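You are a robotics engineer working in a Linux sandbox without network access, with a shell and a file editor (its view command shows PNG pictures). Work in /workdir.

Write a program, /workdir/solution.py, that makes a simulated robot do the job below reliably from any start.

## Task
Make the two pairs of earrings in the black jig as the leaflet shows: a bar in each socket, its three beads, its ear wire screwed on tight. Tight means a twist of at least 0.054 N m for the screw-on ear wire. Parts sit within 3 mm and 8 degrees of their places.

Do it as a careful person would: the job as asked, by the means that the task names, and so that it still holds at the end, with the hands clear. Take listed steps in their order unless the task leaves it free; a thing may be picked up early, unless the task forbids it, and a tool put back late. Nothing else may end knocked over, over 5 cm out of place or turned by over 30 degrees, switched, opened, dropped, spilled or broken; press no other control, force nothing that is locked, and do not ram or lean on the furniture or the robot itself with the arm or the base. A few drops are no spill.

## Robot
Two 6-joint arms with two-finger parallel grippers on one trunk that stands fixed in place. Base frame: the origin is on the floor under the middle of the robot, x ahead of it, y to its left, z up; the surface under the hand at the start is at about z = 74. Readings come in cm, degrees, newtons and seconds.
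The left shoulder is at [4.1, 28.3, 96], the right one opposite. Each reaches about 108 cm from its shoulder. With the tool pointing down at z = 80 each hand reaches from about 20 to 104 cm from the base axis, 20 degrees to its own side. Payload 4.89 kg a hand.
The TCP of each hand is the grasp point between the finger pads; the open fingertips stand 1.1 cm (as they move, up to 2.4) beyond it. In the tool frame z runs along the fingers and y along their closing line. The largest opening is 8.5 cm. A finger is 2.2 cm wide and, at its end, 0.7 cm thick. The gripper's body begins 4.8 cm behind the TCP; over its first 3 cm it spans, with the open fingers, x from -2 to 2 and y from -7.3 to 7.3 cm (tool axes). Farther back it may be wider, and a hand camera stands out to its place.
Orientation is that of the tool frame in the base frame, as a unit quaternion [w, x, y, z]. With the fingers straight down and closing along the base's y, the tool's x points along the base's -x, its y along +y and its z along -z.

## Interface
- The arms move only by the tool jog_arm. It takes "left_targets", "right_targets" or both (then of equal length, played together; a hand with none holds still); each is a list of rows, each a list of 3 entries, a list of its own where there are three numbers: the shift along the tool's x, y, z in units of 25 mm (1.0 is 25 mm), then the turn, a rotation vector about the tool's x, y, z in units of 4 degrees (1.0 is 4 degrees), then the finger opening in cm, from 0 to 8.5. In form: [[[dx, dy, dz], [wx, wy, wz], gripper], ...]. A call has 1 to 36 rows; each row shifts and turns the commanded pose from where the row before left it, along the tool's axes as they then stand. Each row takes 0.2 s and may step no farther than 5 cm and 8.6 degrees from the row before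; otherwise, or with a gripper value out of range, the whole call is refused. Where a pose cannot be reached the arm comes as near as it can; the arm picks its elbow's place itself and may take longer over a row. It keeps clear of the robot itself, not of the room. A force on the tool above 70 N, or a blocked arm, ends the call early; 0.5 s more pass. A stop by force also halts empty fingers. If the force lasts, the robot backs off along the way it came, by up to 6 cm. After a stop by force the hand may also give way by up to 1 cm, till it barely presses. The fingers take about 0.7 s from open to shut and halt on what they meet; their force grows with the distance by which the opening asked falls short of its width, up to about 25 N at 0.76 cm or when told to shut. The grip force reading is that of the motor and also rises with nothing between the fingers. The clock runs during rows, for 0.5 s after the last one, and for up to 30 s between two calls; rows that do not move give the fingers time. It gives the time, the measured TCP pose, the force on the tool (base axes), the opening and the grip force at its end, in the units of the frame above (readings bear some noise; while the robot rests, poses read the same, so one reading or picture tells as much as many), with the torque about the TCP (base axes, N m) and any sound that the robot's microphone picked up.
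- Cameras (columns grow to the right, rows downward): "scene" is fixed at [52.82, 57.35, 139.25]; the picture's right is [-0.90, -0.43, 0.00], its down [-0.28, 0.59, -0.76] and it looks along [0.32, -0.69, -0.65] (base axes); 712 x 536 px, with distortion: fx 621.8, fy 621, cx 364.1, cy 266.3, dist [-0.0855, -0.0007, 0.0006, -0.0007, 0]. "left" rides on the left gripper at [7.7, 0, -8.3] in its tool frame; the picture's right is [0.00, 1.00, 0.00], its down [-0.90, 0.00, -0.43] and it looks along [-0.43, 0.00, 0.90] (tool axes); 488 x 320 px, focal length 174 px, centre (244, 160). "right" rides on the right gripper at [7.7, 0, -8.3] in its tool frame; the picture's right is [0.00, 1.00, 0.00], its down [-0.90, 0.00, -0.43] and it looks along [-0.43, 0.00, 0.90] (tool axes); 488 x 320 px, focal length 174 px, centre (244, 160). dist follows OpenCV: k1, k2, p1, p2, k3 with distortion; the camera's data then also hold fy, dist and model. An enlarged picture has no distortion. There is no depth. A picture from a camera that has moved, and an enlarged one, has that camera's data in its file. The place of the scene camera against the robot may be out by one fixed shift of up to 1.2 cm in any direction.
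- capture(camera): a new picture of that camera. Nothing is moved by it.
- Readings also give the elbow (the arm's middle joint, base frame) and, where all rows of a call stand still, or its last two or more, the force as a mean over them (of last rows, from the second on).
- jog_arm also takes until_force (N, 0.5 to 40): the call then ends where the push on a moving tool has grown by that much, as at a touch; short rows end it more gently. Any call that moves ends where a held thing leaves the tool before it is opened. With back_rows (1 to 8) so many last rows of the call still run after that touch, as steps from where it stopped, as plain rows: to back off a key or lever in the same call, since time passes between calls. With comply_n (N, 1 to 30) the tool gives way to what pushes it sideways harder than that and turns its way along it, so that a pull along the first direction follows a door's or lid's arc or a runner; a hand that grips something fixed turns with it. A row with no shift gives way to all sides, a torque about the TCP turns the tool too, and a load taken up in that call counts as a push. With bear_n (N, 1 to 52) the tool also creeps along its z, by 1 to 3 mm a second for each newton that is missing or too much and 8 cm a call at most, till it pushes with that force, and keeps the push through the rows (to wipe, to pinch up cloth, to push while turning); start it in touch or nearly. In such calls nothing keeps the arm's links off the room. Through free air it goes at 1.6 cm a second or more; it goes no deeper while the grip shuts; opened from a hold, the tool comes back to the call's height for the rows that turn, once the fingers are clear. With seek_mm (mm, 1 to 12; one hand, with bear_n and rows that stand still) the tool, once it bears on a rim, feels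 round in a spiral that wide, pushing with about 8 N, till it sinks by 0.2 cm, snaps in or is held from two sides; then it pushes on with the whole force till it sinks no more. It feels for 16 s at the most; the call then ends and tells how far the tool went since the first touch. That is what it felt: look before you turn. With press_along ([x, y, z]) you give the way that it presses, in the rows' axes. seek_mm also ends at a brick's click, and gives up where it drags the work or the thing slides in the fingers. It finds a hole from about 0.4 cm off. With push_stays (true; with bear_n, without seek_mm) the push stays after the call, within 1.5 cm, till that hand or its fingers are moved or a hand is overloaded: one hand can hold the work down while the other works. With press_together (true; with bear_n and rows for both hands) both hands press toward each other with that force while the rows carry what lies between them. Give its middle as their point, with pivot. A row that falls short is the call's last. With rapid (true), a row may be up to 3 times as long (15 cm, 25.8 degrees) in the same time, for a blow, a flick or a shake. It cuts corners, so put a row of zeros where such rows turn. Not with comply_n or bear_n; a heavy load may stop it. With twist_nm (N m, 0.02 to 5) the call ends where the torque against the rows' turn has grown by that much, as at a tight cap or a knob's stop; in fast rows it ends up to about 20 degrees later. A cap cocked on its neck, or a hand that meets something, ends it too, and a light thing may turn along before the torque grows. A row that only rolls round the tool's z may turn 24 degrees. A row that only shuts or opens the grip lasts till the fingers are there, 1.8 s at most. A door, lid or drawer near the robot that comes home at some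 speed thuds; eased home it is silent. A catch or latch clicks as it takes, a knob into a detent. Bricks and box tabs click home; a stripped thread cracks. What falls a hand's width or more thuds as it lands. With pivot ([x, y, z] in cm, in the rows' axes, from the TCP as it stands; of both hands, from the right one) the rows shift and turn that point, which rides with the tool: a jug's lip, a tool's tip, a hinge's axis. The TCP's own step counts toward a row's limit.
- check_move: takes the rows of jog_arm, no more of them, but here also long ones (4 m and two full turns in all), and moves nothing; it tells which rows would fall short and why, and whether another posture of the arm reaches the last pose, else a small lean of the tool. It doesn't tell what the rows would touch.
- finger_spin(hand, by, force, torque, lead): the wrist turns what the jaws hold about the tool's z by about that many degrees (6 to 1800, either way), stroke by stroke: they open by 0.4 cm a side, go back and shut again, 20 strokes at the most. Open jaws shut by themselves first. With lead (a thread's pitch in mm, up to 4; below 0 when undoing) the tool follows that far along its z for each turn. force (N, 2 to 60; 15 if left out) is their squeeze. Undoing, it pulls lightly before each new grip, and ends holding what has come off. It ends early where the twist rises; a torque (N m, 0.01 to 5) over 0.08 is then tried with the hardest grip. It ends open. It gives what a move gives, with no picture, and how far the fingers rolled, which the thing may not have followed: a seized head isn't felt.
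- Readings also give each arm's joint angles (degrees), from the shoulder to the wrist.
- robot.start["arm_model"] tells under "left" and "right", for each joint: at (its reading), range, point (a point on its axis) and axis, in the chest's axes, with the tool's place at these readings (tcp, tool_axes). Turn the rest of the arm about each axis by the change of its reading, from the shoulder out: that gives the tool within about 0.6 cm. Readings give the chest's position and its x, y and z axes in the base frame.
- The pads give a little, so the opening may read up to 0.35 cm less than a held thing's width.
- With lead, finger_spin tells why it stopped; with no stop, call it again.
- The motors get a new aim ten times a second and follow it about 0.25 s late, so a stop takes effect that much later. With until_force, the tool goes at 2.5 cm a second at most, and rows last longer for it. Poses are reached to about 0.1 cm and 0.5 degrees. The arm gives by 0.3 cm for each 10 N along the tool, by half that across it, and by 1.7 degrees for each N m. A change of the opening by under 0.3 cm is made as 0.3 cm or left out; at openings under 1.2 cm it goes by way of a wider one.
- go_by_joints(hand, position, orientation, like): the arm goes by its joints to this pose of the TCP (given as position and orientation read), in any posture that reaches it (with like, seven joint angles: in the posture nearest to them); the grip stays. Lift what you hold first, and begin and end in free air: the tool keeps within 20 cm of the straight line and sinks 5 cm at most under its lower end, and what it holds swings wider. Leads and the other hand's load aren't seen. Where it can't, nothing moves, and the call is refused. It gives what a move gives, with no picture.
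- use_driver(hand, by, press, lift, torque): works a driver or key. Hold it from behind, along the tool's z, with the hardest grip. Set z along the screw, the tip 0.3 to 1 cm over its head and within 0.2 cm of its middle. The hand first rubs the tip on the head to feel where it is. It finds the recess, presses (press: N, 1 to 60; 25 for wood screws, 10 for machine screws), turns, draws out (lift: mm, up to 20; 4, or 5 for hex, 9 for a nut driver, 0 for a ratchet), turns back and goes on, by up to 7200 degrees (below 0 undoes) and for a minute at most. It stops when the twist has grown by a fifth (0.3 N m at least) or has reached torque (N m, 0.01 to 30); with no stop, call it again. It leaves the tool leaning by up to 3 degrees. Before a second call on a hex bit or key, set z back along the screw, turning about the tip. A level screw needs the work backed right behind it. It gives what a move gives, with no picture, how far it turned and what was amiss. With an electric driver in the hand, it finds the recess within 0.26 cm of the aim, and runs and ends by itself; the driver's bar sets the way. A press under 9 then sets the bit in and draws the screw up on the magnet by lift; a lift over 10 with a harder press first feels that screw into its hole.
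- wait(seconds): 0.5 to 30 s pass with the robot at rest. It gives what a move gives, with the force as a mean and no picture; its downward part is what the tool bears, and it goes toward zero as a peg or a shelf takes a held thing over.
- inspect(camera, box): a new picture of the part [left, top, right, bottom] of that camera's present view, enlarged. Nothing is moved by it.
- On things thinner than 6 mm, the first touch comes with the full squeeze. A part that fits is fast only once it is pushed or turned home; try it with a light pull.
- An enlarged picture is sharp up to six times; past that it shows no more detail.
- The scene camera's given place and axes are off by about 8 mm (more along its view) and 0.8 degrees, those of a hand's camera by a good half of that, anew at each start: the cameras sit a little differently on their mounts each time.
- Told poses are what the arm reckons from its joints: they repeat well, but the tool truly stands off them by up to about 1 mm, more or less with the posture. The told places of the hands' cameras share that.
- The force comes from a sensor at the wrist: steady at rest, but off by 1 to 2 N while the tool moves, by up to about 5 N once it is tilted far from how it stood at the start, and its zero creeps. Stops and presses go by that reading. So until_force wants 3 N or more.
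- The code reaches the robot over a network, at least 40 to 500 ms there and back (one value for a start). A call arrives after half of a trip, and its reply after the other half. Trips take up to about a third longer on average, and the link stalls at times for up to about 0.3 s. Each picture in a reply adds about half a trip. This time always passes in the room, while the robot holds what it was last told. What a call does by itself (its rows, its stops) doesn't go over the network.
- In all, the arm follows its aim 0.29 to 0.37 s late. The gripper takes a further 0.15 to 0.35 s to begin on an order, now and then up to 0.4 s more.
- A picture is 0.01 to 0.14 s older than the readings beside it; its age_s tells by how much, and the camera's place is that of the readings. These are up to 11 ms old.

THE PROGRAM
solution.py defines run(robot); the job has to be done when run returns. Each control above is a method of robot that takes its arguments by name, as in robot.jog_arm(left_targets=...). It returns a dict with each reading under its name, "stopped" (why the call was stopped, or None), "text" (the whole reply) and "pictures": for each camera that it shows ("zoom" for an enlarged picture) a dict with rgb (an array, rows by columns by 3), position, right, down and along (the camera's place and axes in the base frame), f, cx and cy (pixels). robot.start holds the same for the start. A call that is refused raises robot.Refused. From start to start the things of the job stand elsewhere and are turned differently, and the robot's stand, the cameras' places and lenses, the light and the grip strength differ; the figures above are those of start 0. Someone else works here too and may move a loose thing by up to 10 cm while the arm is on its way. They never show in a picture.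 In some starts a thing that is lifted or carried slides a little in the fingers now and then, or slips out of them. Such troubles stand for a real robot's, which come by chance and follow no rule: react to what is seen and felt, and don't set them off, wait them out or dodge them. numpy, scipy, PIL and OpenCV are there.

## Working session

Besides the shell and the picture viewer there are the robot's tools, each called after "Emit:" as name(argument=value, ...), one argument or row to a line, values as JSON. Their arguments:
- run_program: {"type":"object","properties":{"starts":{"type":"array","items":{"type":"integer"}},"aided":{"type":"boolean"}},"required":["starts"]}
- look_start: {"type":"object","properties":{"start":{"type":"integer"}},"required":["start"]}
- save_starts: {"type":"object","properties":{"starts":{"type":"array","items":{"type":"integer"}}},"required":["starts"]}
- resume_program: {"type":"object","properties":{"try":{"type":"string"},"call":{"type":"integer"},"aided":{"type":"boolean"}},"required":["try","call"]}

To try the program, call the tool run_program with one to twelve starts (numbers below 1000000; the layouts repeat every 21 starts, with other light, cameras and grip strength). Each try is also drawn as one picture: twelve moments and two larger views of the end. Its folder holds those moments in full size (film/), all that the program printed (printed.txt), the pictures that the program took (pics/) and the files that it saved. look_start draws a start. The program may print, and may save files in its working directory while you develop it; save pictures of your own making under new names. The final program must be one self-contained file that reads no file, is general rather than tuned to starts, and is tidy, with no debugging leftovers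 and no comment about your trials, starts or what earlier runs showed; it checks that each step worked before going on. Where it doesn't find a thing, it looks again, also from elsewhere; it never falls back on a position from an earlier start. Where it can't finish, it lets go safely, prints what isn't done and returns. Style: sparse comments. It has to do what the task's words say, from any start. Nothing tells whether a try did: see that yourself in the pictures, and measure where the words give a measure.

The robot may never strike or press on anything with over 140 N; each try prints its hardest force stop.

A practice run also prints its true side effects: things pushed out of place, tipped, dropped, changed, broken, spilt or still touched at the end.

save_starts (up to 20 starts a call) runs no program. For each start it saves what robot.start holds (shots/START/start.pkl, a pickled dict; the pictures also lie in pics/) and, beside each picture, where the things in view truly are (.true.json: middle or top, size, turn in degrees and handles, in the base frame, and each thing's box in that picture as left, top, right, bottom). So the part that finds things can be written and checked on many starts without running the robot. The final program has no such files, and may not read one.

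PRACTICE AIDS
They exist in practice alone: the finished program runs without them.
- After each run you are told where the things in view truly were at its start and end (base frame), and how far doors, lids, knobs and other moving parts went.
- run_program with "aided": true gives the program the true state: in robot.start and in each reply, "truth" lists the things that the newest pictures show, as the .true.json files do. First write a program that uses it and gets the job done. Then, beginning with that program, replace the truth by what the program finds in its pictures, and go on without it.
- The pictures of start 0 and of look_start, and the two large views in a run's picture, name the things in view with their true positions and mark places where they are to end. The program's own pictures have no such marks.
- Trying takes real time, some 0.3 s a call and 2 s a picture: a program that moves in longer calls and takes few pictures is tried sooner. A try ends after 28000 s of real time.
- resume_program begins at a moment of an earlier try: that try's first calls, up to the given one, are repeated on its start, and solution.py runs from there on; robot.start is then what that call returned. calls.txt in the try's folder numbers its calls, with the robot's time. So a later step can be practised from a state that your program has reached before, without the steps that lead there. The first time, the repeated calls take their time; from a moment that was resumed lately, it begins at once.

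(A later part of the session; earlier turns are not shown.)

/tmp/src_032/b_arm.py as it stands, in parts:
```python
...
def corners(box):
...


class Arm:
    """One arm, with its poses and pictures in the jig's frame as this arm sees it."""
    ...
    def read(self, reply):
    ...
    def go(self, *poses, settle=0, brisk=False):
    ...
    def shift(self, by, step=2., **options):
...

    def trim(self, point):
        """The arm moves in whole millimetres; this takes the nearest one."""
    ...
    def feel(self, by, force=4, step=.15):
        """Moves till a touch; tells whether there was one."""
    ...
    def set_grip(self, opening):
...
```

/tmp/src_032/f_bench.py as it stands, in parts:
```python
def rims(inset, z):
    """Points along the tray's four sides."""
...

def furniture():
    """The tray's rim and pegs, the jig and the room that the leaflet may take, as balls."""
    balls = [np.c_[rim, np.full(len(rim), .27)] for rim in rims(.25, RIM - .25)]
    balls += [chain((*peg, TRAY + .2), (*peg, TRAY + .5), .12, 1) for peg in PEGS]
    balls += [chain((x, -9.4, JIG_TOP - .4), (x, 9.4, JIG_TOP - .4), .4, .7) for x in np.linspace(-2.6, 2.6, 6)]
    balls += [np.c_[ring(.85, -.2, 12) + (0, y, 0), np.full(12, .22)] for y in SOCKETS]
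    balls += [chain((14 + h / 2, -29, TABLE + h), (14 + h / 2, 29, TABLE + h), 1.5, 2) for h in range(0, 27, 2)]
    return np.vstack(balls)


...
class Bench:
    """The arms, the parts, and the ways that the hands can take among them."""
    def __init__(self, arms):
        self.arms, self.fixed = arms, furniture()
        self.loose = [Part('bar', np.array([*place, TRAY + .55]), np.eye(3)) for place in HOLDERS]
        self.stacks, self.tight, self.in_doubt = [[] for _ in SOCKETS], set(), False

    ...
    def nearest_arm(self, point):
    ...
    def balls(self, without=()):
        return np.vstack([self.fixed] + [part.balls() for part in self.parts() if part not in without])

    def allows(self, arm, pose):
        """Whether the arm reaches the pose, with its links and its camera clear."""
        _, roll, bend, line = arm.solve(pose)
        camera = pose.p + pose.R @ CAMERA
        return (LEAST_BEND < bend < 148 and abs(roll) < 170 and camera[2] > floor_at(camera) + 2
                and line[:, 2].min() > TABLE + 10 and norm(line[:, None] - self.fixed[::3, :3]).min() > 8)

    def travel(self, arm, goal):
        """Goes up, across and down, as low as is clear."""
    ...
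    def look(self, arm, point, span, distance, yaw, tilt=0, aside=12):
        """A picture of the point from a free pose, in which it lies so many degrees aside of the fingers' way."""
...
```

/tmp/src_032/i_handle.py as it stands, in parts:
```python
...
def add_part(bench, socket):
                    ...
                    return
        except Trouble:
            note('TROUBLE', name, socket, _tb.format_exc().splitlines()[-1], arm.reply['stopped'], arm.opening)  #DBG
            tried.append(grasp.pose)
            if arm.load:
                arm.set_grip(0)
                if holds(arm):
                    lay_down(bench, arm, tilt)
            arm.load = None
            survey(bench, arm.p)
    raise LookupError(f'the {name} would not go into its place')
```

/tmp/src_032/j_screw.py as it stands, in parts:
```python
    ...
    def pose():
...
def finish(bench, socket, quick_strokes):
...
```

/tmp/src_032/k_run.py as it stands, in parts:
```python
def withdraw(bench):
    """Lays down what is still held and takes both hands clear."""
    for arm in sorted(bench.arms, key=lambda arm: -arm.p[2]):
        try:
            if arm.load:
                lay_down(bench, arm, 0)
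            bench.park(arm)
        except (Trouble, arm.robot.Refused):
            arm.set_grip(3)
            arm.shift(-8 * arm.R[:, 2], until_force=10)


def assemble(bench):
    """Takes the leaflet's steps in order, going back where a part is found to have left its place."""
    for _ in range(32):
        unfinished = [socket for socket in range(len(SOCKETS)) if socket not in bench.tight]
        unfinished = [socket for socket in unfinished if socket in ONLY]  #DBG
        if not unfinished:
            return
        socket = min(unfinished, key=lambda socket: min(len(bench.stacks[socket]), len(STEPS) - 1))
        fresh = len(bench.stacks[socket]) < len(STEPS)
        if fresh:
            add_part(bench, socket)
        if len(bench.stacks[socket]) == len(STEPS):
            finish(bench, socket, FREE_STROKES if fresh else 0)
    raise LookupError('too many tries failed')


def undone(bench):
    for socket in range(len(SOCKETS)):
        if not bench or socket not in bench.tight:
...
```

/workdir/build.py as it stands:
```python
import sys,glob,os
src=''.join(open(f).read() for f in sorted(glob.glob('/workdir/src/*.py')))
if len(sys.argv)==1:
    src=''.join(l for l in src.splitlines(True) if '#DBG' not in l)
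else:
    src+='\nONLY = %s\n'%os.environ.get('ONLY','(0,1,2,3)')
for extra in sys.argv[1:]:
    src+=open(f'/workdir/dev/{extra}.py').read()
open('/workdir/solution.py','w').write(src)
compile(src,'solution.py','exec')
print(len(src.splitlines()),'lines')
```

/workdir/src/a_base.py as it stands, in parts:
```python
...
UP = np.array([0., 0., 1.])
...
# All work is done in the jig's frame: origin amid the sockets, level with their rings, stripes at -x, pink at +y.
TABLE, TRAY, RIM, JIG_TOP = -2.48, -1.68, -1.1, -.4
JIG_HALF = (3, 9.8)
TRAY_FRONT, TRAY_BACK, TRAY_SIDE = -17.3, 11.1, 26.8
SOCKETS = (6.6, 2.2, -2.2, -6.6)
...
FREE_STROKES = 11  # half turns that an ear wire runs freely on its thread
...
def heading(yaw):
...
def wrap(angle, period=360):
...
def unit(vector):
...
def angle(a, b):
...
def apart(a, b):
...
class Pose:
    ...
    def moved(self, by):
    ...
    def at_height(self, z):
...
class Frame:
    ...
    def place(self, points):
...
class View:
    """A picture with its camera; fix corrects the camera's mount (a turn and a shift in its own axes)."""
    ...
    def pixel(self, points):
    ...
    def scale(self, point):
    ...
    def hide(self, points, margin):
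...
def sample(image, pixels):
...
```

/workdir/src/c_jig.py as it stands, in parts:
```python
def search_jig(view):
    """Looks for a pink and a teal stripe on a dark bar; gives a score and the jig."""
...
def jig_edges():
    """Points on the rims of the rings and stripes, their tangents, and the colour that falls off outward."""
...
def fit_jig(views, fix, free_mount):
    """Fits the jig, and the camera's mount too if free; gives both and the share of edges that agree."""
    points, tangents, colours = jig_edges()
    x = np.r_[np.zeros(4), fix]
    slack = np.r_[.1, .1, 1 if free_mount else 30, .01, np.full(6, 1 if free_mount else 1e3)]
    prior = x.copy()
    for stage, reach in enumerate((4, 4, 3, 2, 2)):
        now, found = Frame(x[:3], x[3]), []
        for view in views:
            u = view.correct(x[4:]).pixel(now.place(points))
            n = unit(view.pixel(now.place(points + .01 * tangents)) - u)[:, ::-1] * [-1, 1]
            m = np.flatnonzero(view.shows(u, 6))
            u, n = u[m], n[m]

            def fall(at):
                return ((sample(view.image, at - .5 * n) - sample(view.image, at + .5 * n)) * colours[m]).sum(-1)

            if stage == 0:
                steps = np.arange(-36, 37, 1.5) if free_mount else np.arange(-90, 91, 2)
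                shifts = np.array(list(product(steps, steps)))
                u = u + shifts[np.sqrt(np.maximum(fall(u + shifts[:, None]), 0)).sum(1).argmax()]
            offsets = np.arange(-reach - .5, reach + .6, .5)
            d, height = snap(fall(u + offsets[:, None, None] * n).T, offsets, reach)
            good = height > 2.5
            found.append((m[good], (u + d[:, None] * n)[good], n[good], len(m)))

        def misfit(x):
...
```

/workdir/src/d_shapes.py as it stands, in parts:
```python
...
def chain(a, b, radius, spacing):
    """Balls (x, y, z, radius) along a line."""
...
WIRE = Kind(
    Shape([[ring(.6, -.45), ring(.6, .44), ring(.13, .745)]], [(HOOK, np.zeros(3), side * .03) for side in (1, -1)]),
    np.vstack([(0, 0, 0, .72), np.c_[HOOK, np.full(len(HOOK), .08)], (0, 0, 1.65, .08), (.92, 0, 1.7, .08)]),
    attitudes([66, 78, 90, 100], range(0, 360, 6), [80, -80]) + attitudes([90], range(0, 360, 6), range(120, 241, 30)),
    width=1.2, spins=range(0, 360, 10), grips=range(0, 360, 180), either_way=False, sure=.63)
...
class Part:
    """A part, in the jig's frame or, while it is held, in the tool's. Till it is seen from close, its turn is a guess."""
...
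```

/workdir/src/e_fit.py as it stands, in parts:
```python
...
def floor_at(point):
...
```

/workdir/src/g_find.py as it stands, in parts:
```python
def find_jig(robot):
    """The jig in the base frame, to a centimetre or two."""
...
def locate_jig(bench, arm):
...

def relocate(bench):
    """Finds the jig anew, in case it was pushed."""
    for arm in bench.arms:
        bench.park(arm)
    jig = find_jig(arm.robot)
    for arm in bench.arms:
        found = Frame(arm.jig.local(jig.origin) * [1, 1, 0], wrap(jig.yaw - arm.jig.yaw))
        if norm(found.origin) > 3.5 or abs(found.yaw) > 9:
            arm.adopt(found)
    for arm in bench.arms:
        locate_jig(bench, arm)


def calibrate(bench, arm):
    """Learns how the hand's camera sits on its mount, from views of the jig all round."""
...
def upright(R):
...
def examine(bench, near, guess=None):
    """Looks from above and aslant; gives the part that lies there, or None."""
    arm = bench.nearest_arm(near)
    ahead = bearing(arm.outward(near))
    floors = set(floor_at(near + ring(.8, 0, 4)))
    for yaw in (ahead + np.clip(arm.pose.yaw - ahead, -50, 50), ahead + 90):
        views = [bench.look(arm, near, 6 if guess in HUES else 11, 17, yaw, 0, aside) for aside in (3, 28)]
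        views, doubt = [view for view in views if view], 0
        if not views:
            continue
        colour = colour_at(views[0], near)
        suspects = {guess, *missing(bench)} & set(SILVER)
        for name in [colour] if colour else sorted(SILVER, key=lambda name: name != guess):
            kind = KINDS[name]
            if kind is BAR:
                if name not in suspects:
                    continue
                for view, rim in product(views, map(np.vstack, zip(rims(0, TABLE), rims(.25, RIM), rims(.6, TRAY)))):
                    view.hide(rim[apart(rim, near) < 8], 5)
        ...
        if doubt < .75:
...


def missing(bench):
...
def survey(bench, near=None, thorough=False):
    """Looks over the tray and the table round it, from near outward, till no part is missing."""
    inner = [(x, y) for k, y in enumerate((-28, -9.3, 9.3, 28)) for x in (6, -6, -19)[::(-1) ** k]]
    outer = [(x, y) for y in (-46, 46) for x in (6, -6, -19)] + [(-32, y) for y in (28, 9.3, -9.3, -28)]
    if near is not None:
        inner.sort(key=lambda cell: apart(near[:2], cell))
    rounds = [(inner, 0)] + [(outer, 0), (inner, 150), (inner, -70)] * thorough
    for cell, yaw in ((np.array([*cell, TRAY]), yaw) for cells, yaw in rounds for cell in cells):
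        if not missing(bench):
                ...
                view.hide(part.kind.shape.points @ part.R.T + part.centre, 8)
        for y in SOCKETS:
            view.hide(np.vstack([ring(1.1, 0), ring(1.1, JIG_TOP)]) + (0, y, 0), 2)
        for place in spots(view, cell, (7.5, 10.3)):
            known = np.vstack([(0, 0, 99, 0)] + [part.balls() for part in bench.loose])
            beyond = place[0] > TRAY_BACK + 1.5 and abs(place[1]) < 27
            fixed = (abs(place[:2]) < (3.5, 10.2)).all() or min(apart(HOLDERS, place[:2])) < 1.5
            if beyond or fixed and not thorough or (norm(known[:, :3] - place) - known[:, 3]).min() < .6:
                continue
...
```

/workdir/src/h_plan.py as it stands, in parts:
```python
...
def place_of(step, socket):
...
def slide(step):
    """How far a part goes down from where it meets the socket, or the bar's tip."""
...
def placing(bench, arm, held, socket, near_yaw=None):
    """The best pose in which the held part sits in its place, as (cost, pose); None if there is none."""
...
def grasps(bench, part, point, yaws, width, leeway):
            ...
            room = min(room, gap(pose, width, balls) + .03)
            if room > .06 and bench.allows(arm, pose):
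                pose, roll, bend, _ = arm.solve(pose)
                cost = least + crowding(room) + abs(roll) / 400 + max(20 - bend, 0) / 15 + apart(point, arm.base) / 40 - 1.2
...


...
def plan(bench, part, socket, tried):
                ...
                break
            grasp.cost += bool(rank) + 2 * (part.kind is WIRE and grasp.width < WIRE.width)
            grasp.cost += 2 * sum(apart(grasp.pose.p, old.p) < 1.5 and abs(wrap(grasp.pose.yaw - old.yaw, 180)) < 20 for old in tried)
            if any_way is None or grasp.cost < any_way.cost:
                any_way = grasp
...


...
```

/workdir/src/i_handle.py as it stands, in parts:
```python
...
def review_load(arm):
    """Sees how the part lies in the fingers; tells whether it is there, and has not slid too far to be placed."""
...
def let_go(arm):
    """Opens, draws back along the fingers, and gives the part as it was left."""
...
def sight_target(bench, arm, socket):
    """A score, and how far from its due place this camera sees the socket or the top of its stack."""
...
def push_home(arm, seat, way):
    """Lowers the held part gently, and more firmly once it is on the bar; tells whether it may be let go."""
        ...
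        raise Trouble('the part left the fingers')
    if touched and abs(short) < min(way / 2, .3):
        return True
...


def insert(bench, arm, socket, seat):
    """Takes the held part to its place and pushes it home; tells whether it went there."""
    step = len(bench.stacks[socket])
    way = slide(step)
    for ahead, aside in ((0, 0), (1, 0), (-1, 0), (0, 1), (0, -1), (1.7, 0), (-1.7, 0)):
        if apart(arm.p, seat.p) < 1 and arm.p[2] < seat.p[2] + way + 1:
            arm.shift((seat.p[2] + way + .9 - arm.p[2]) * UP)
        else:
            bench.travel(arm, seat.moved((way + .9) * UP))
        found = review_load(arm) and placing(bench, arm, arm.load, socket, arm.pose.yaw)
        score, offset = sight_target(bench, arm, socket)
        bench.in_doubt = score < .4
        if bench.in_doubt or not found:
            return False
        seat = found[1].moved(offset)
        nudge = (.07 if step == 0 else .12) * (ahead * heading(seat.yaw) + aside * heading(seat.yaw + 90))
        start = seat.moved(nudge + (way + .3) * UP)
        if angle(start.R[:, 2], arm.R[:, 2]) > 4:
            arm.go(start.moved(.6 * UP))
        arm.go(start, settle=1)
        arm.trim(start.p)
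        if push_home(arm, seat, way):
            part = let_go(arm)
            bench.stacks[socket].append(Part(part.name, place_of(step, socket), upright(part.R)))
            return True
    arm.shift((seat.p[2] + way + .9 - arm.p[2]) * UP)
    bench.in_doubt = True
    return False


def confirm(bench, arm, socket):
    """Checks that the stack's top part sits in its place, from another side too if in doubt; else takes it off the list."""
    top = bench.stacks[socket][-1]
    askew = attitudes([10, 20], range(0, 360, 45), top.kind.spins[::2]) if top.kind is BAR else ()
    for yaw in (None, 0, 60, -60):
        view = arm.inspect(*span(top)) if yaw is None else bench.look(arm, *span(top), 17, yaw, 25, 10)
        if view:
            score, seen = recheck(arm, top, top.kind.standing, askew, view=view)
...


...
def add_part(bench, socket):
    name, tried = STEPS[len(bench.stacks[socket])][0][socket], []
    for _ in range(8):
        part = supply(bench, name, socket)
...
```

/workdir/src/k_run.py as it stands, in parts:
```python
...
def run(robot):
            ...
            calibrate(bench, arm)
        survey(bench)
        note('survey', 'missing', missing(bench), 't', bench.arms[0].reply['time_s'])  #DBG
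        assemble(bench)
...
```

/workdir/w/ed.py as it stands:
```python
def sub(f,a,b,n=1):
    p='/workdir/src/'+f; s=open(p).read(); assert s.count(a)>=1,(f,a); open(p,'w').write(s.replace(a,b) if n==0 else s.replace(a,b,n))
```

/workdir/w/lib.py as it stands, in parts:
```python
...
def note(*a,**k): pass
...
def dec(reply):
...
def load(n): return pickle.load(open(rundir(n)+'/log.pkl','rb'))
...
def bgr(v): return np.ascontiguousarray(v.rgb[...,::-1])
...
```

View /workdir/w/m1.png

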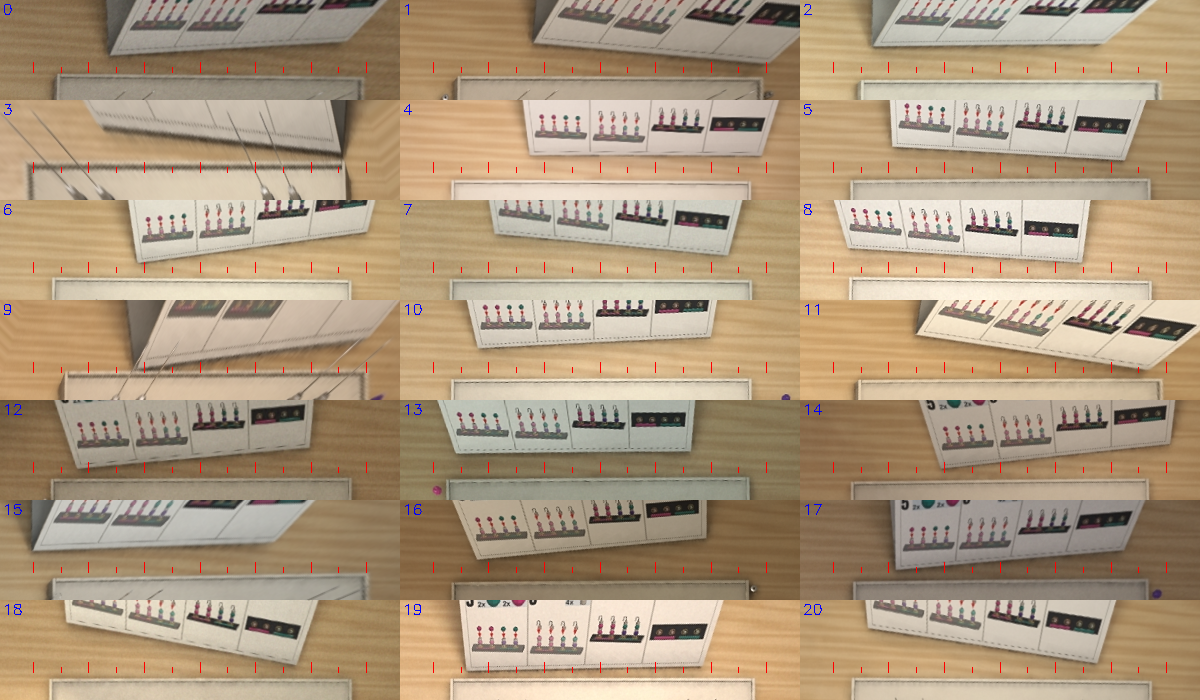

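```bash
cd /workdir; cat w/t_loc.py; cat > /tmp/e.py <<'E'
exec(open('/workdir/w/ed.py').read())
sub('c_jig.py','enumerate((4, 4, 3, 2, 2))','enumerate((4, 4, 3, 4, 3, 2, 2))')
sub('c_jig.py','''            if stage == 0:
''','''            # The first search may lock on one socket off; the second, with turn and scale right, does not.
            if stage in (0, 3):
''')
E
python3 /tmp/e.py; time python3 w/t_loc.py
```

```text
exec(open('/workdir/w/lib.py').read())
rng=np.random.default_rng(0)
for f in sorted(glob.glob('/workdir/runs/03[34]_*')):
    n=(int(f.split('/')[-1][:3]),int(f.split('start')[1])); L=load(n)
    tr=[t['centre'] for t in L[0][2]['truth'] if t['name']=='earring bar'] if isinstance(L[0][2].get('truth'),list) else None
    cap=[d for k,kw,d in L if k=='capture'][0]; sc,J=search_jig(View(dec(cap)['pictures']['scene']))
    out=[]
    for cam in ('left','right'):
        p=[d for k,kw,d in L if k=='inspect' and kw['camera']==cam]
        if not p: continue
        for extra in (0,2):
            K=Frame(J.origin+extra*heading(rng.uniform(0,360)),J.yaw+extra*rng.uniform(-2,2))
            fo,_,ag=fit_jig([View(dec(p[0])['pictures']['zoom'],K)],np.zeros(6),False); out.append(f'{K.place(fo.origin).round(1)} {ag:.2f}')
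    print(n,J.origin.round(1),J.yaw,*out)
(33, 1) [83.8 -1.  76.5] 0 [84.4 -0.4 76.2] 1.00 [84.4 -0.4 76.2] 1.00 [84.  -0.3 76.5] 1.00 [84.  -4.7 76.5] 0.66
(33, 11) [84.2 -5.5 76.5] 0 [83.7 -5.4 77.3] 0.99 [83.7 -5.4 77.3] 0.99 [84.3 -5.2 76.5] 1.00 [84.3 -5.2 76.5] 1.00
(33, 12) [76.2  0.2 76.5] 90 [75.5 -0.4 76.3] 1.00 [75.5 -0.4 76.3] 1.00 [75.5 -1.  76.4] 1.00 [75.5 -1.  76.4] 1.00
(33, 13) [84.8  1.5 76.5] 0 [84.1 -0.4 77.6] 1.00 [84.1 -0.4 77.6] 1.00 [83.6  4.1 77. ] 0.66 [83.6 -0.2 77. ] 1.00
(33, 14) [83.8 -1.  76.5] 0 [83.9 -0.1 77.5] 1.00 [83.9 -0.1 77.5] 1.00 [84.4  0.6 76.8] 1.00 [84.4  0.6 76.8] 1.00
(33, 19) [ 83.5 -10.2  76.5] 0 [ 84.3 -10.1  76.8] 0.97 [ 84.3 -10.1  76.8] 0.97 [ 85.1 -10.   76.1] 1.00 [ 85.1 -10.   76.1] 1.00
(33, 24) [84.  -3.  76.5] 0 [84.4 -5.  76.4] 1.00 [84.4 -5.  76.4] 1.00 [83.5 -0.3 77.2] 0.66 [83.5 -0.3 77.2] 0.67
(33, 3) [85.2 -5.  76.5] 0 [84.  -4.5 76.7] 1.00 [84.  -4.5 76.7] 1.00 [84.3 -5.  76.2] 1.00 [84.3 -5.  76.2] 1.00
(33, 33) [75.   0.8 76.5] 90 [76.2 -1.1 75.4] 1.00 [76.2 -1.1 75.4] 1.00 [75.4 -1.1 76.6] 1.00 [75.4 -1.1 76.6] 1.00
(33, 34) [83.5  0.  76.5] 0 [84.2 -0.3 76.5] 1.00 [84.2  4.1 76.5] 0.67 [84.2 -0.1 77.2] 1.00 [84.2 -0.1 77.2] 1.00
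(33, 5) [ 86.2 -11.2  76.5] 0 [ 84.6 -10.6  76.1] 1.00 [ 84.6 -10.6  76.1] 1.00 [ 84.5 -10.2  76.5] 1.00 [ 84.5 -10.2  76.5] 1.00
(33, 7) [83.8  0.8 76.5] 0 [83.8  0.6 76.8] 1.00 [83.8  0.6 76.8] 1.00 [84.5 -0.5 76.2] 1.00 [84.5 -0.5 76.2] 1.00
(34, 0) [83.  -2.5 76.5] 0 [84.3 -0.4 76.2] 1.00 [84.3 -0.4 76.2] 1.00 [84.9 -4.2 75.7] 0.67 [84.9 -8.6 75.8] 0.53
(34, 12) [76.2  0.2 76.5] 90 [75.5 -0.4 76.3] 1.00 [75.5 -0.4 76.3] 1.00 [75.5 -1.  76.4] 0.98 [75.5 -1.  76.4] 0.99
(34, 13) [84.8  1.5 76.5] 0 [84.1 -0.4 77.7] 1.00 [84.1 -0.4 77.7] 1.00 [83.6  4.1 77. ] 0.66 [83.6 -0.2 77. ] 1.00
(34, 15) [85.  -1.8 76.5] 0 [83.9 -0.  76. ] 1.00 [83.9 -4.4 76.1] 0.60 [84.9  0.4 76.1] 1.00 [84.9  0.4 76.1] 1.00
(34, 16) [84.5 -1.  76.5] 0 [84.3 -0.6 76.5] 0.98 [84.3 -0.6 76.5] 1.00 [83.7 -0.4 76.7] 1.00 [83.7 -0.4 76.7] 1.00
(34, 17) [83.8  0.2 76.5] 0 [84.2 -0.3 76.7] 1.00 [84.2 -0.3 76.7] 1.00 [83.6 -0.8 76.6] 1.00 [83.6 -0.8 76.6] 1.00
(34, 18) [85.5 -6.  76.5] 0 [83.8 -5.3 76.4] 1.00 [83.8 -9.7 76.4] 0.63 [84.5 -5.4 76.4] 1.00 [84.5 -5.4 76.4] 1.00
(34, 20) [83.5 -1.2 76.5] 0 [83.3 -3.9 77.4] 0.63 [83.3  0.5 77.5] 1.00
(34, 3) [85.2 -5.  76.5] 0 [84.  -4.5 76.8] 1.00 [84.  -4.5 76.8] 1.00 [84.3 -5.  76.1] 1.00 [84.3 -5.  76.1] 1.00
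(34, 4) [82.2  3.8 76.5] 0 [83.7  5.  77.2] 1.00 [83.7  5.  77.2] 1.00 [84.2  4.8 76.9] 1.00 [84.2  4.8 76.9] 1.00
(34, 8) [82.2 -0.5 76.5] 0 [83.8  0.3 77.4] 0.99 [83.8  0.3 77.4] 1.00 [84.7 -4.1 76.4] 0.68 [84.7  0.4 76.4] 1.00
(34, 9) [82.2  1.5 76.5] 0 [84.4  0.1 77.1] 1.00 [84.4  0.1 77.1] 1.00 [84.4 -0.2 76.5] 1.00 [84.4 -0.2 76.5] 1.00
real	0m42.768s
user	0m53.416s
sys	0m8.840s
```

```bash
cd /workdir; cat > /tmp/s.py <<'E'
exec(open('/workdir/w/lib.py').read())
L=load((34,20)); cap=[d for k,kw,d in L if k=='capture'][0]; sc,J=search_jig(View(dec(cap)['pictures']['scene']))
p=[d for k,kw,d in L if k=='inspect'][0]; v=View(dec(p)['pictures']['zoom'],J); print(v.rgb.shape,v.scale(np.zeros(3)))
fo,_,ag=fit_jig([v],np.zeros(6),False); print(fo.origin,fo.yaw,ag)
pts,tg,col=jig_edges(); im=bgr(v)
for F,c in((Frame(),(0,0,255)),(fo,(0,255,0)),(Frame(fo.place((0,4.4,0)),fo.yaw),(255,0,0))):
    u=v.pixel(F.place(pts)); n=unit(v.pixel(F.place(pts+.01*tg))-u)[:,::-1]*[-1,1]
    f=((sample(v.image,u-.5*n)-sample(v.image,u+.5*n))*col).sum(-1); print(np.sqrt(f.clip(0)).sum())
    for q in u: cv2.circle(im,tuple(np.round(q).astype(int).tolist()),1,c,-1)
cv2.imwrite('/workdir/w/m1.png',im)
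E
python3 /tmp/s.py
```

```text
(320, 488, 3) 14.308907742967035
[-0.16 -2.7   0.95] -0.2152718534550494 0.6294642857142857
324.60367
903.096
1369.2249
```

View /workdir/w/m1.png

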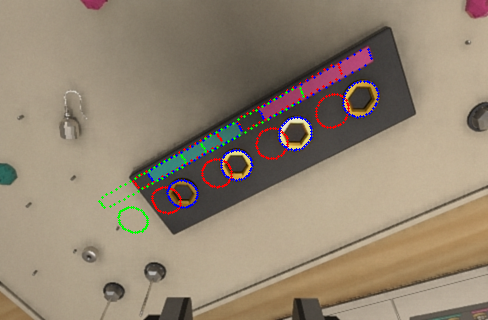

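```bash
cd /workdir; cat > /tmp/e.py <<'E'
exec(open('/workdir/w/ed.py').read())
sub('c_jig.py','enumerate((4, 4, 3, 4, 3, 2, 2))','enumerate((4, 4, 3, 2, 2))')
sub('c_jig.py','''            # The first search may lock on one socket off; the second, with turn and scale right, does not.
            if stage in (0, 3):
                steps = np.arange(-36, 37, 1.5) if free_mount else np.arange(-90, 91, 2)
                shifts = np.array(list(product(steps, steps)))
                u = u + shifts[np.sqrt(np.maximum(fall(u + shifts[:, None]), 0)).sum(1).argmax()]
''','''            if stage == 0:
                steps = np.arange(-1.8, 1.8, .07) if free_mount else np.arange(-6, 6, .13)
                shifted = view.pixel(points[m] + np.array(list(product(steps, steps, [0])))[:, None])
                u = shifted[np.sqrt(np.maximum(fall(shifted), 0)).sum(1).argmax()]
''')
E
python3 /tmp/e.py; sed -i 's/for extra in (0,2)/for extra in (0,1.5,2.5)/; s/out.append(f.{K.place(fo.origin).round(1)} {ag:.2f}.)/out.append(f"{K.place(fo.origin)[1]:.1f} {ag:.2f} |")/' w/t_loc.py; time python3 w/t_loc.py
```

```text
(33, 1) [83.8 -1.  76.5] 0 -0.4 1.00 | -0.4 1.00 | -0.4 1.00 | -0.3 1.00 | -0.3 1.00 | -0.3 1.00 |
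(33, 11) [84.2 -5.5 76.5] 0 -5.4 0.99 | -5.4 0.99 | -5.4 0.99 | -5.2 1.00 | -5.2 1.00 | -5.2 1.00 |
(33, 12) [76.2  0.2 76.5] 90 -0.4 1.00 | -0.4 1.00 | -0.4 1.00 | -1.0 1.00 | -1.0 1.00 | -1.0 1.00 |
(33, 13) [84.8  1.5 76.5] 0 -0.4 0.99 | -0.4 1.00 | -0.4 1.00 | -0.2 1.00 | -0.2 1.00 | -0.3 1.00 |
(33, 14) [83.8 -1.  76.5] 0 -0.1 1.00 | -0.1 1.00 | -0.1 1.00 | 0.6 1.00 | 0.6 1.00 | 0.6 1.00 |
(33, 19) [ 83.5 -10.2  76.5] 0 -10.1 0.98 | -10.1 0.97 | -10.1 0.98 | -10.0 1.00 | -10.0 1.00 | -10.0 1.00 |
(33, 24) [84.  -3.  76.5] 0 -5.0 1.00 | -5.0 1.00 | -5.0 0.99 | -4.7 1.00 | -4.7 1.00 | -4.7 1.00 |
(33, 3) [85.2 -5.  76.5] 0 -4.5 1.00 | -4.5 1.00 | -4.5 1.00 | -5.0 1.00 | -5.0 1.00 | -5.0 1.00 |
(33, 33) [75.   0.8 76.5] 90 -1.1 1.00 | -1.1 1.00 | -1.1 1.00 | -1.1 1.00 | -1.1 1.00 | -1.1 1.00 |
(33, 34) [83.5  0.  76.5] 0 -0.3 0.99 | -0.3 1.00 | -0.3 0.99 | -0.1 1.00 | -0.1 1.00 | -0.1 1.00 |
(33, 5) [ 86.2 -11.2  76.5] 0 -10.6 1.00 | -10.6 1.00 | -10.6 1.00 | -10.2 1.00 | -10.2 1.00 | -10.2 1.00 |
(33, 7) [83.8  0.8 76.5] 0 0.6 0.99 | 0.6 1.00 | 0.6 0.99 | -0.5 1.00 | -0.5 1.00 | -0.5 1.00 |
(34, 0) [83.  -2.5 76.5] 0 -0.4 1.00 | -0.4 1.00 | -0.4 1.00 | 0.2 1.00 | 0.2 1.00 | 0.2 1.00 |
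(34, 12) [76.2  0.2 76.5] 90 -0.4 1.00 | -0.4 1.00 | -0.4 1.00 | -1.0 0.99 | -1.0 0.99 | -1.0 0.99 |
(34, 13) [84.8  1.5 76.5] 0 -0.4 1.00 | -0.4 1.00 | -0.4 1.00 | -0.2 1.00 | -0.2 0.98 | -0.2 0.98 |
(34, 15) [85.  -1.8 76.5] 0 -0.0 1.00 | -0.0 1.00 | -0.0 1.00 | 0.4 1.00 | 0.4 1.00 | 0.4 1.00 |
(34, 16) [84.5 -1.  76.5] 0 -0.6 1.00 | -0.6 0.99 | -0.6 1.00 | -0.4 1.00 | -0.4 1.00 | -0.4 1.00 |
(34, 17) [83.8  0.2 76.5] 0 -0.3 1.00 | -0.3 1.00 | -0.3 1.00 | -0.8 1.00 | -0.8 1.00 | -0.8 1.00 |
(34, 18) [85.5 -6.  76.5] 0 -5.3 1.00 | -5.3 1.00 | -5.3 1.00 | -5.4 1.00 | -5.4 1.00 | -5.4 1.00 |
(34, 20) [83.5 -1.2 76.5] 0 0.5 1.00 | 0.5 1.00 | 0.5 1.00 |
(34, 3) [85.2 -5.  76.5] 0 -4.5 1.00 | -4.5 1.00 | -4.5 1.00 | -5.0 1.00 | -5.0 1.00 | -5.0 1.00 |
(34, 4) [82.2  3.8 76.5] 0 5.0 1.00 | 5.0 1.00 | 5.0 1.00 | 4.8 1.00 | 4.8 1.00 | 4.8 1.00 |
(34, 8) [82.2 -0.5 76.5] 0 0.3 1.00 | 0.3 1.00 | 0.3 1.00 | 0.4 1.00 | 0.4 1.00 | 0.4 1.00 |
(34, 9) [82.2  1.5 76.5] 0 0.1 1.00 | 0.1 1.00 | 0.1 1.00 | -0.2 1.00 | -0.2 1.00 | -0.2 1.00 |
real	0m48.082s
user	0m57.559s
sys	0m9.099s
```

```bash
cd /workdir; cat > /tmp/e.py <<'E'
exec(open('/workdir/w/ed.py').read())
sub('a_base.py','TABLE, TRAY, RIM, JIG_TOP = -2.48, -1.68, -1.1, -.4','TABLE, TRAY, RIM, JIG_TOP = -2.48, -1.68, -1.15, -.4')
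sub('a_base.py','-17.3, 11.1, 26.8','-17.5, 11.5, 27')
sub('f_bench.py','''def furniture():
    """The tray's rim and pegs, the jig and the room that the leaflet may take, as balls."""
    balls = [np.c_[rim, np.full(len(rim), .27)] for rim in rims(.25, RIM - .25)]
''','''def on_leaflet(across, up):
    return np.stack(np.broadcast_arrays(.52 * up, across, .854 * up), -1)


def leaflet_balls(foot=Frame((13.5, 0, TABLE)), half=29.5):
    """The leaflet and its stand; by default, all the room that they may take."""
    rows = [on_leaflet([-half, half], up) * [1, 1, raised] for up in np.arange(0, 31, 1.5) for raised in (0, 1)]
    return np.vstack([chain(*foot.place(row), 1, 1.5) for row in rows])


def furniture():
    """The tray's rim and pegs and the jig, as balls."""
    balls = [np.c_[rim, np.full(len(rim), .35)] for rim in rims(.3, RIM - .3)]
''')
sub('f_bench.py','''    balls += [chain((14 + h / 2, -29, TABLE + h), (14 + h / 2, 29, TABLE + h), 1.5, 2) for h in range(0, 27, 2)]
''','')
sub('f_bench.py','self.arms, self.fixed = arms, furniture()','self.arms, self.fixed, self.leaflet = arms, furniture(), leaflet_balls()')
sub('f_bench.py','np.vstack([self.fixed] + [part','np.vstack([self.fixed, self.leaflet] + [part')
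sub('f_bench.py','self.fixed[::3, :3]','self.leaflet[::3, :3]')
sub('g_find.py','''def relocate(bench):''','''def locate_leaflet(bench):
    """Finds the white sheet by its foot and sides."""
    point = np.array([16, 0, TABLE])
    view = bench.look(bench.nearest_arm(point), point, 80, 34, 0, 20, 15)
    if view is None:
        return
    across, up = np.linspace(-20, 20, 20), np.linspace(1, 12, 10)
    outside, inside = (np.vstack([on_leaflet(across, inset), on_leaflet(21 - inset, up), on_leaflet(inset - 21, up)])
                       for inset in (-.5, .4))

    def contrast(foot):
        paper, table = sample(view.image[..., 2], view.pixel(foot.place([inside, outside])))
        return np.mean(np.clip(np.log((paper + 10) / (table + 10)) / .3, -1, 1))

    places = product(np.arange(13, 21, .4), np.arange(-12, 12, .4), np.arange(-14, 14, 1.4))
    foot = max((Frame((x, y, TABLE), yaw) for x, y, yaw in places), key=contrast)
    note('leaflet', foot.origin, foot.yaw, round(contrast(foot), 2), foot=(foot.origin, foot.yaw))  #DBG
    bench.leaflet = leaflet_balls(foot, 21) if contrast(foot) > .6 else leaflet_balls()


def relocate(bench):''')
sub('g_find.py','''    for arm in bench.arms:
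        locate_jig(bench, arm)
''','''    for arm in bench.arms:
        locate_jig(bench, arm)
    locate_leaflet(bench)
''')
sub('g_find.py','rims(.25, RIM), rims(.6, TRAY)','rims(.3, RIM), rims(.6, TRAY)')
sub('g_find.py','''    outer = [(x, y) for y in (-46, 46) for x in (6, -6, -19)] + [(-32, y) for y in (28, 9.3, -9.3, -28)]
    if near is not None:
        inner.sort(key=lambda cell: apart(near[:2], cell))
    rounds = [(inner, 0)] + [(outer, 0), (inner, 150), (inner, -70)] * thorough
''','''    outer = [(x, y) for x, y in product((18, 6, -6, -19, -31), (45, 28, 9.3, -9.3, -28, -45)) if (x, y) not in inner]
    cells = inner if near is None else sorted(inner + outer, key=lambda cell: apart(near[:2], cell) + 8 * (cell in outer))
    rounds = [(cells if thorough else cells[:12], 0)] + [(inner, 150), (inner, -70)] * thorough
''')
sub('g_find.py','''        for y in SOCKETS:
            view.hide(np.vstack''','''        view.hide(bench.leaflet[:, :3], 8)
        for y in SOCKETS:
            view.hide(np.vstack''')
sub('g_find.py','''            beyond = place[0] > TRAY_BACK + 1.5 and abs(place[1]) < 27
''','')
sub('g_find.py','if beyond or fixed and not thorough or','if fixed and not thorough or')
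sub('k_run.py','''        survey(bench)
''','''        locate_leaflet(bench)
        survey(bench)
''')
sub('h_plan.py','''            if room > .06 and bench.allows(arm, pose):
''','''            tips = corners(np.array([(-1.1, -opening / 2 - .7, tip), (1.1, opening / 2 + .7, tip)])) @ pose.R.T + pose.p
            if room > .06 and (tips[:, 2] > floor_at(tips) - .05).all() and bench.allows(arm, pose):
''')
sub('h_plan.py','''            grasp.cost += bool(rank) + 2 * (part.kind is WIRE and grasp.width < WIRE.width)
            grasp.cost += 2 * sum(apart(grasp.pose.p, old.p) < 1.5 and abs(wrap(grasp.pose.yaw - old.yaw, 180)) < 20 for old in tried)
''','''            failures = sum(apart(grasp.pose.p, old.p) < 1.5 and abs(wrap(grasp.pose.yaw - old.yaw, 180)) < 20 for old in tried)
            if failures > 1:
                continue
            grasp.cost += 2 * failures + bool(rank) + 2 * (part.kind is WIRE and grasp.width < WIRE.width)
''')
E
python3 /tmp/e.py; cat > dev/exp.py <<'E'

def run(robot):
    jig = find_jig(robot)
    bench = Bench([Arm(robot, name, jig) for name in ('left', 'right')])
    for arm in bench.arms:
        calibrate(bench, arm)
    locate_leaflet(bench)
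    global missing
    real = missing; missing = lambda b: real(b) + ['pink']
    survey(bench, np.array([15, 0, 0.]), True) if int(robot.start['chest position'][2] * 100) % 1 else None
    note('cpu', _tm.process_time())
    withdraw(bench)
E
python3 build.py exp wrap
```

```text
1542 lines
```

```bash
cd /workdir; cat > /tmp/e.py <<'E'
exec(open('/workdir/w/ed.py').read())
s=open('/workdir/src/i_handle.py').read()
a=s.index('def insert('); b=s.index('def confirm(')
s=s[:a]+'''def insert(bench, arm, socket, seat):
    """Takes the held part to its place and pushes it home; tells whether it was left there."""
    step = len(bench.stacks[socket])
    way, home, caught = slide(step), False, False
    bench.travel(arm, seat.moved((way + .9) * UP))
    for ahead, aside in ((0, 0), (1, 0), (-1, 0), (0, 1), (0, -1), (1.7, 0), (-1.7, 0)):
        found = review_load(arm) and placing(bench, arm, arm.load, socket, arm.pose.yaw)
        if not caught:
            score, offset = sight_target(bench, arm, socket)
            bench.in_doubt = score < .4
        if bench.in_doubt or not found:
            break
        seat = found[1].moved(offset)
        nudge = (.07 if step == 0 else .12) * (ahead * heading(seat.yaw) + aside * heading(seat.yaw + 90))
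        start = seat.moved(nudge).at_height(arm.p[2] if caught else seat.p[2] + way + .3)
        if angle(start.R[:, 2], arm.R[:, 2]) > 4 and not caught:
            arm.go(start.moved(.6 * UP))
        arm.go(start, settle=1)
        arm.trim(start.p)
        home = push_home(arm, seat, way)
        if home:
            break
        # An ear wire may have caught the thread all the same; lifted far, it would draw the bar out of its socket.
        caught = arm.load.kind is WIRE
        arm.shift((.3 if caught else seat.p[2] + way + .9 - arm.p[2]) * UP)
    else:
        bench.in_doubt = not caught
    if caught and not home:
        note('LEFT in doubt')  #DBG
        arm.feel(-.8 * UP, 4, .08)
    if caught or home:
        part = let_go(arm)
        bench.stacks[socket].append(Part(part.name, place_of(step, socket), upright(part.R)))
    return caught or home


'''+s[b:]
open('/workdir/src/i_handle.py','w').write(s)
sub('i_handle.py','abs(short) < min(way / 2, .3)','abs(short) < (.3 if way > 1 else .23)')
sub('i_handle.py','''    name, tried = STEPS[len(bench.stacks[socket])][0][socket], []
    for _ in range(8):''','''    name, tried = STEPS[len(bench.stacks[socket])][0][socket], []
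    for _ in range(14):''')
sub('k_run.py','''            arm.set_grip(3)
            arm.shift(-8''','''            arm.load = None
            arm.set_grip(3)
            arm.shift(-8''')
sub('k_run.py','''        if fresh:
            add_part(bench, socket)
        if len(bench.stacks[socket]) == len(STEPS):
            finish(bench, socket, FREE_STROKES if fresh else 0)
''','''        try:
            if fresh:
                add_part(bench, socket)
            if len(bench.stacks[socket]) == len(STEPS):
                finish(bench, socket, FREE_STROKES if fresh else 0)
        except Trouble:
            note('TROUBLE outer', _tb.format_exc()[-400:])  #DBG
            withdraw(bench)
''')
E
python3 /tmp/e.py; cat > dev/exp.py <<'E'

def run(robot):
    jig = find_jig(robot)
    bench = Bench([Arm(robot, name, jig) for name in ('left', 'right')])
    for arm in bench.arms:
        calibrate(bench, arm)
    locate_leaflet(bench)
    survey(bench)
    note('missing', missing(bench))
    global STEPS
    STEPS = STEPS + ((('pink', 'wire'), 0),)
    look, n = bench.look, [0]
    class Done(Exception): pass
    def spy(arm, point, span, distance, yaw, *a):
        if span == 40: raise Done
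        v = look(arm, point, span, distance, yaw, *a)
        if span == 32 and v is None: note('no view', point)
        return v
    bench.look = spy
    try: survey(bench, np.array([15, 0, 0.]), True)
    except Done: pass
    note('extra', [(p.name, p.centre) for p in bench.loose[20:]], 't', bench.arms[0].reply['time_s'], sum(' ex ' in l for l in _NOTES))
    withdraw(bench)
E
python3 build.py exp wrap
```

```text
1564 lines
```

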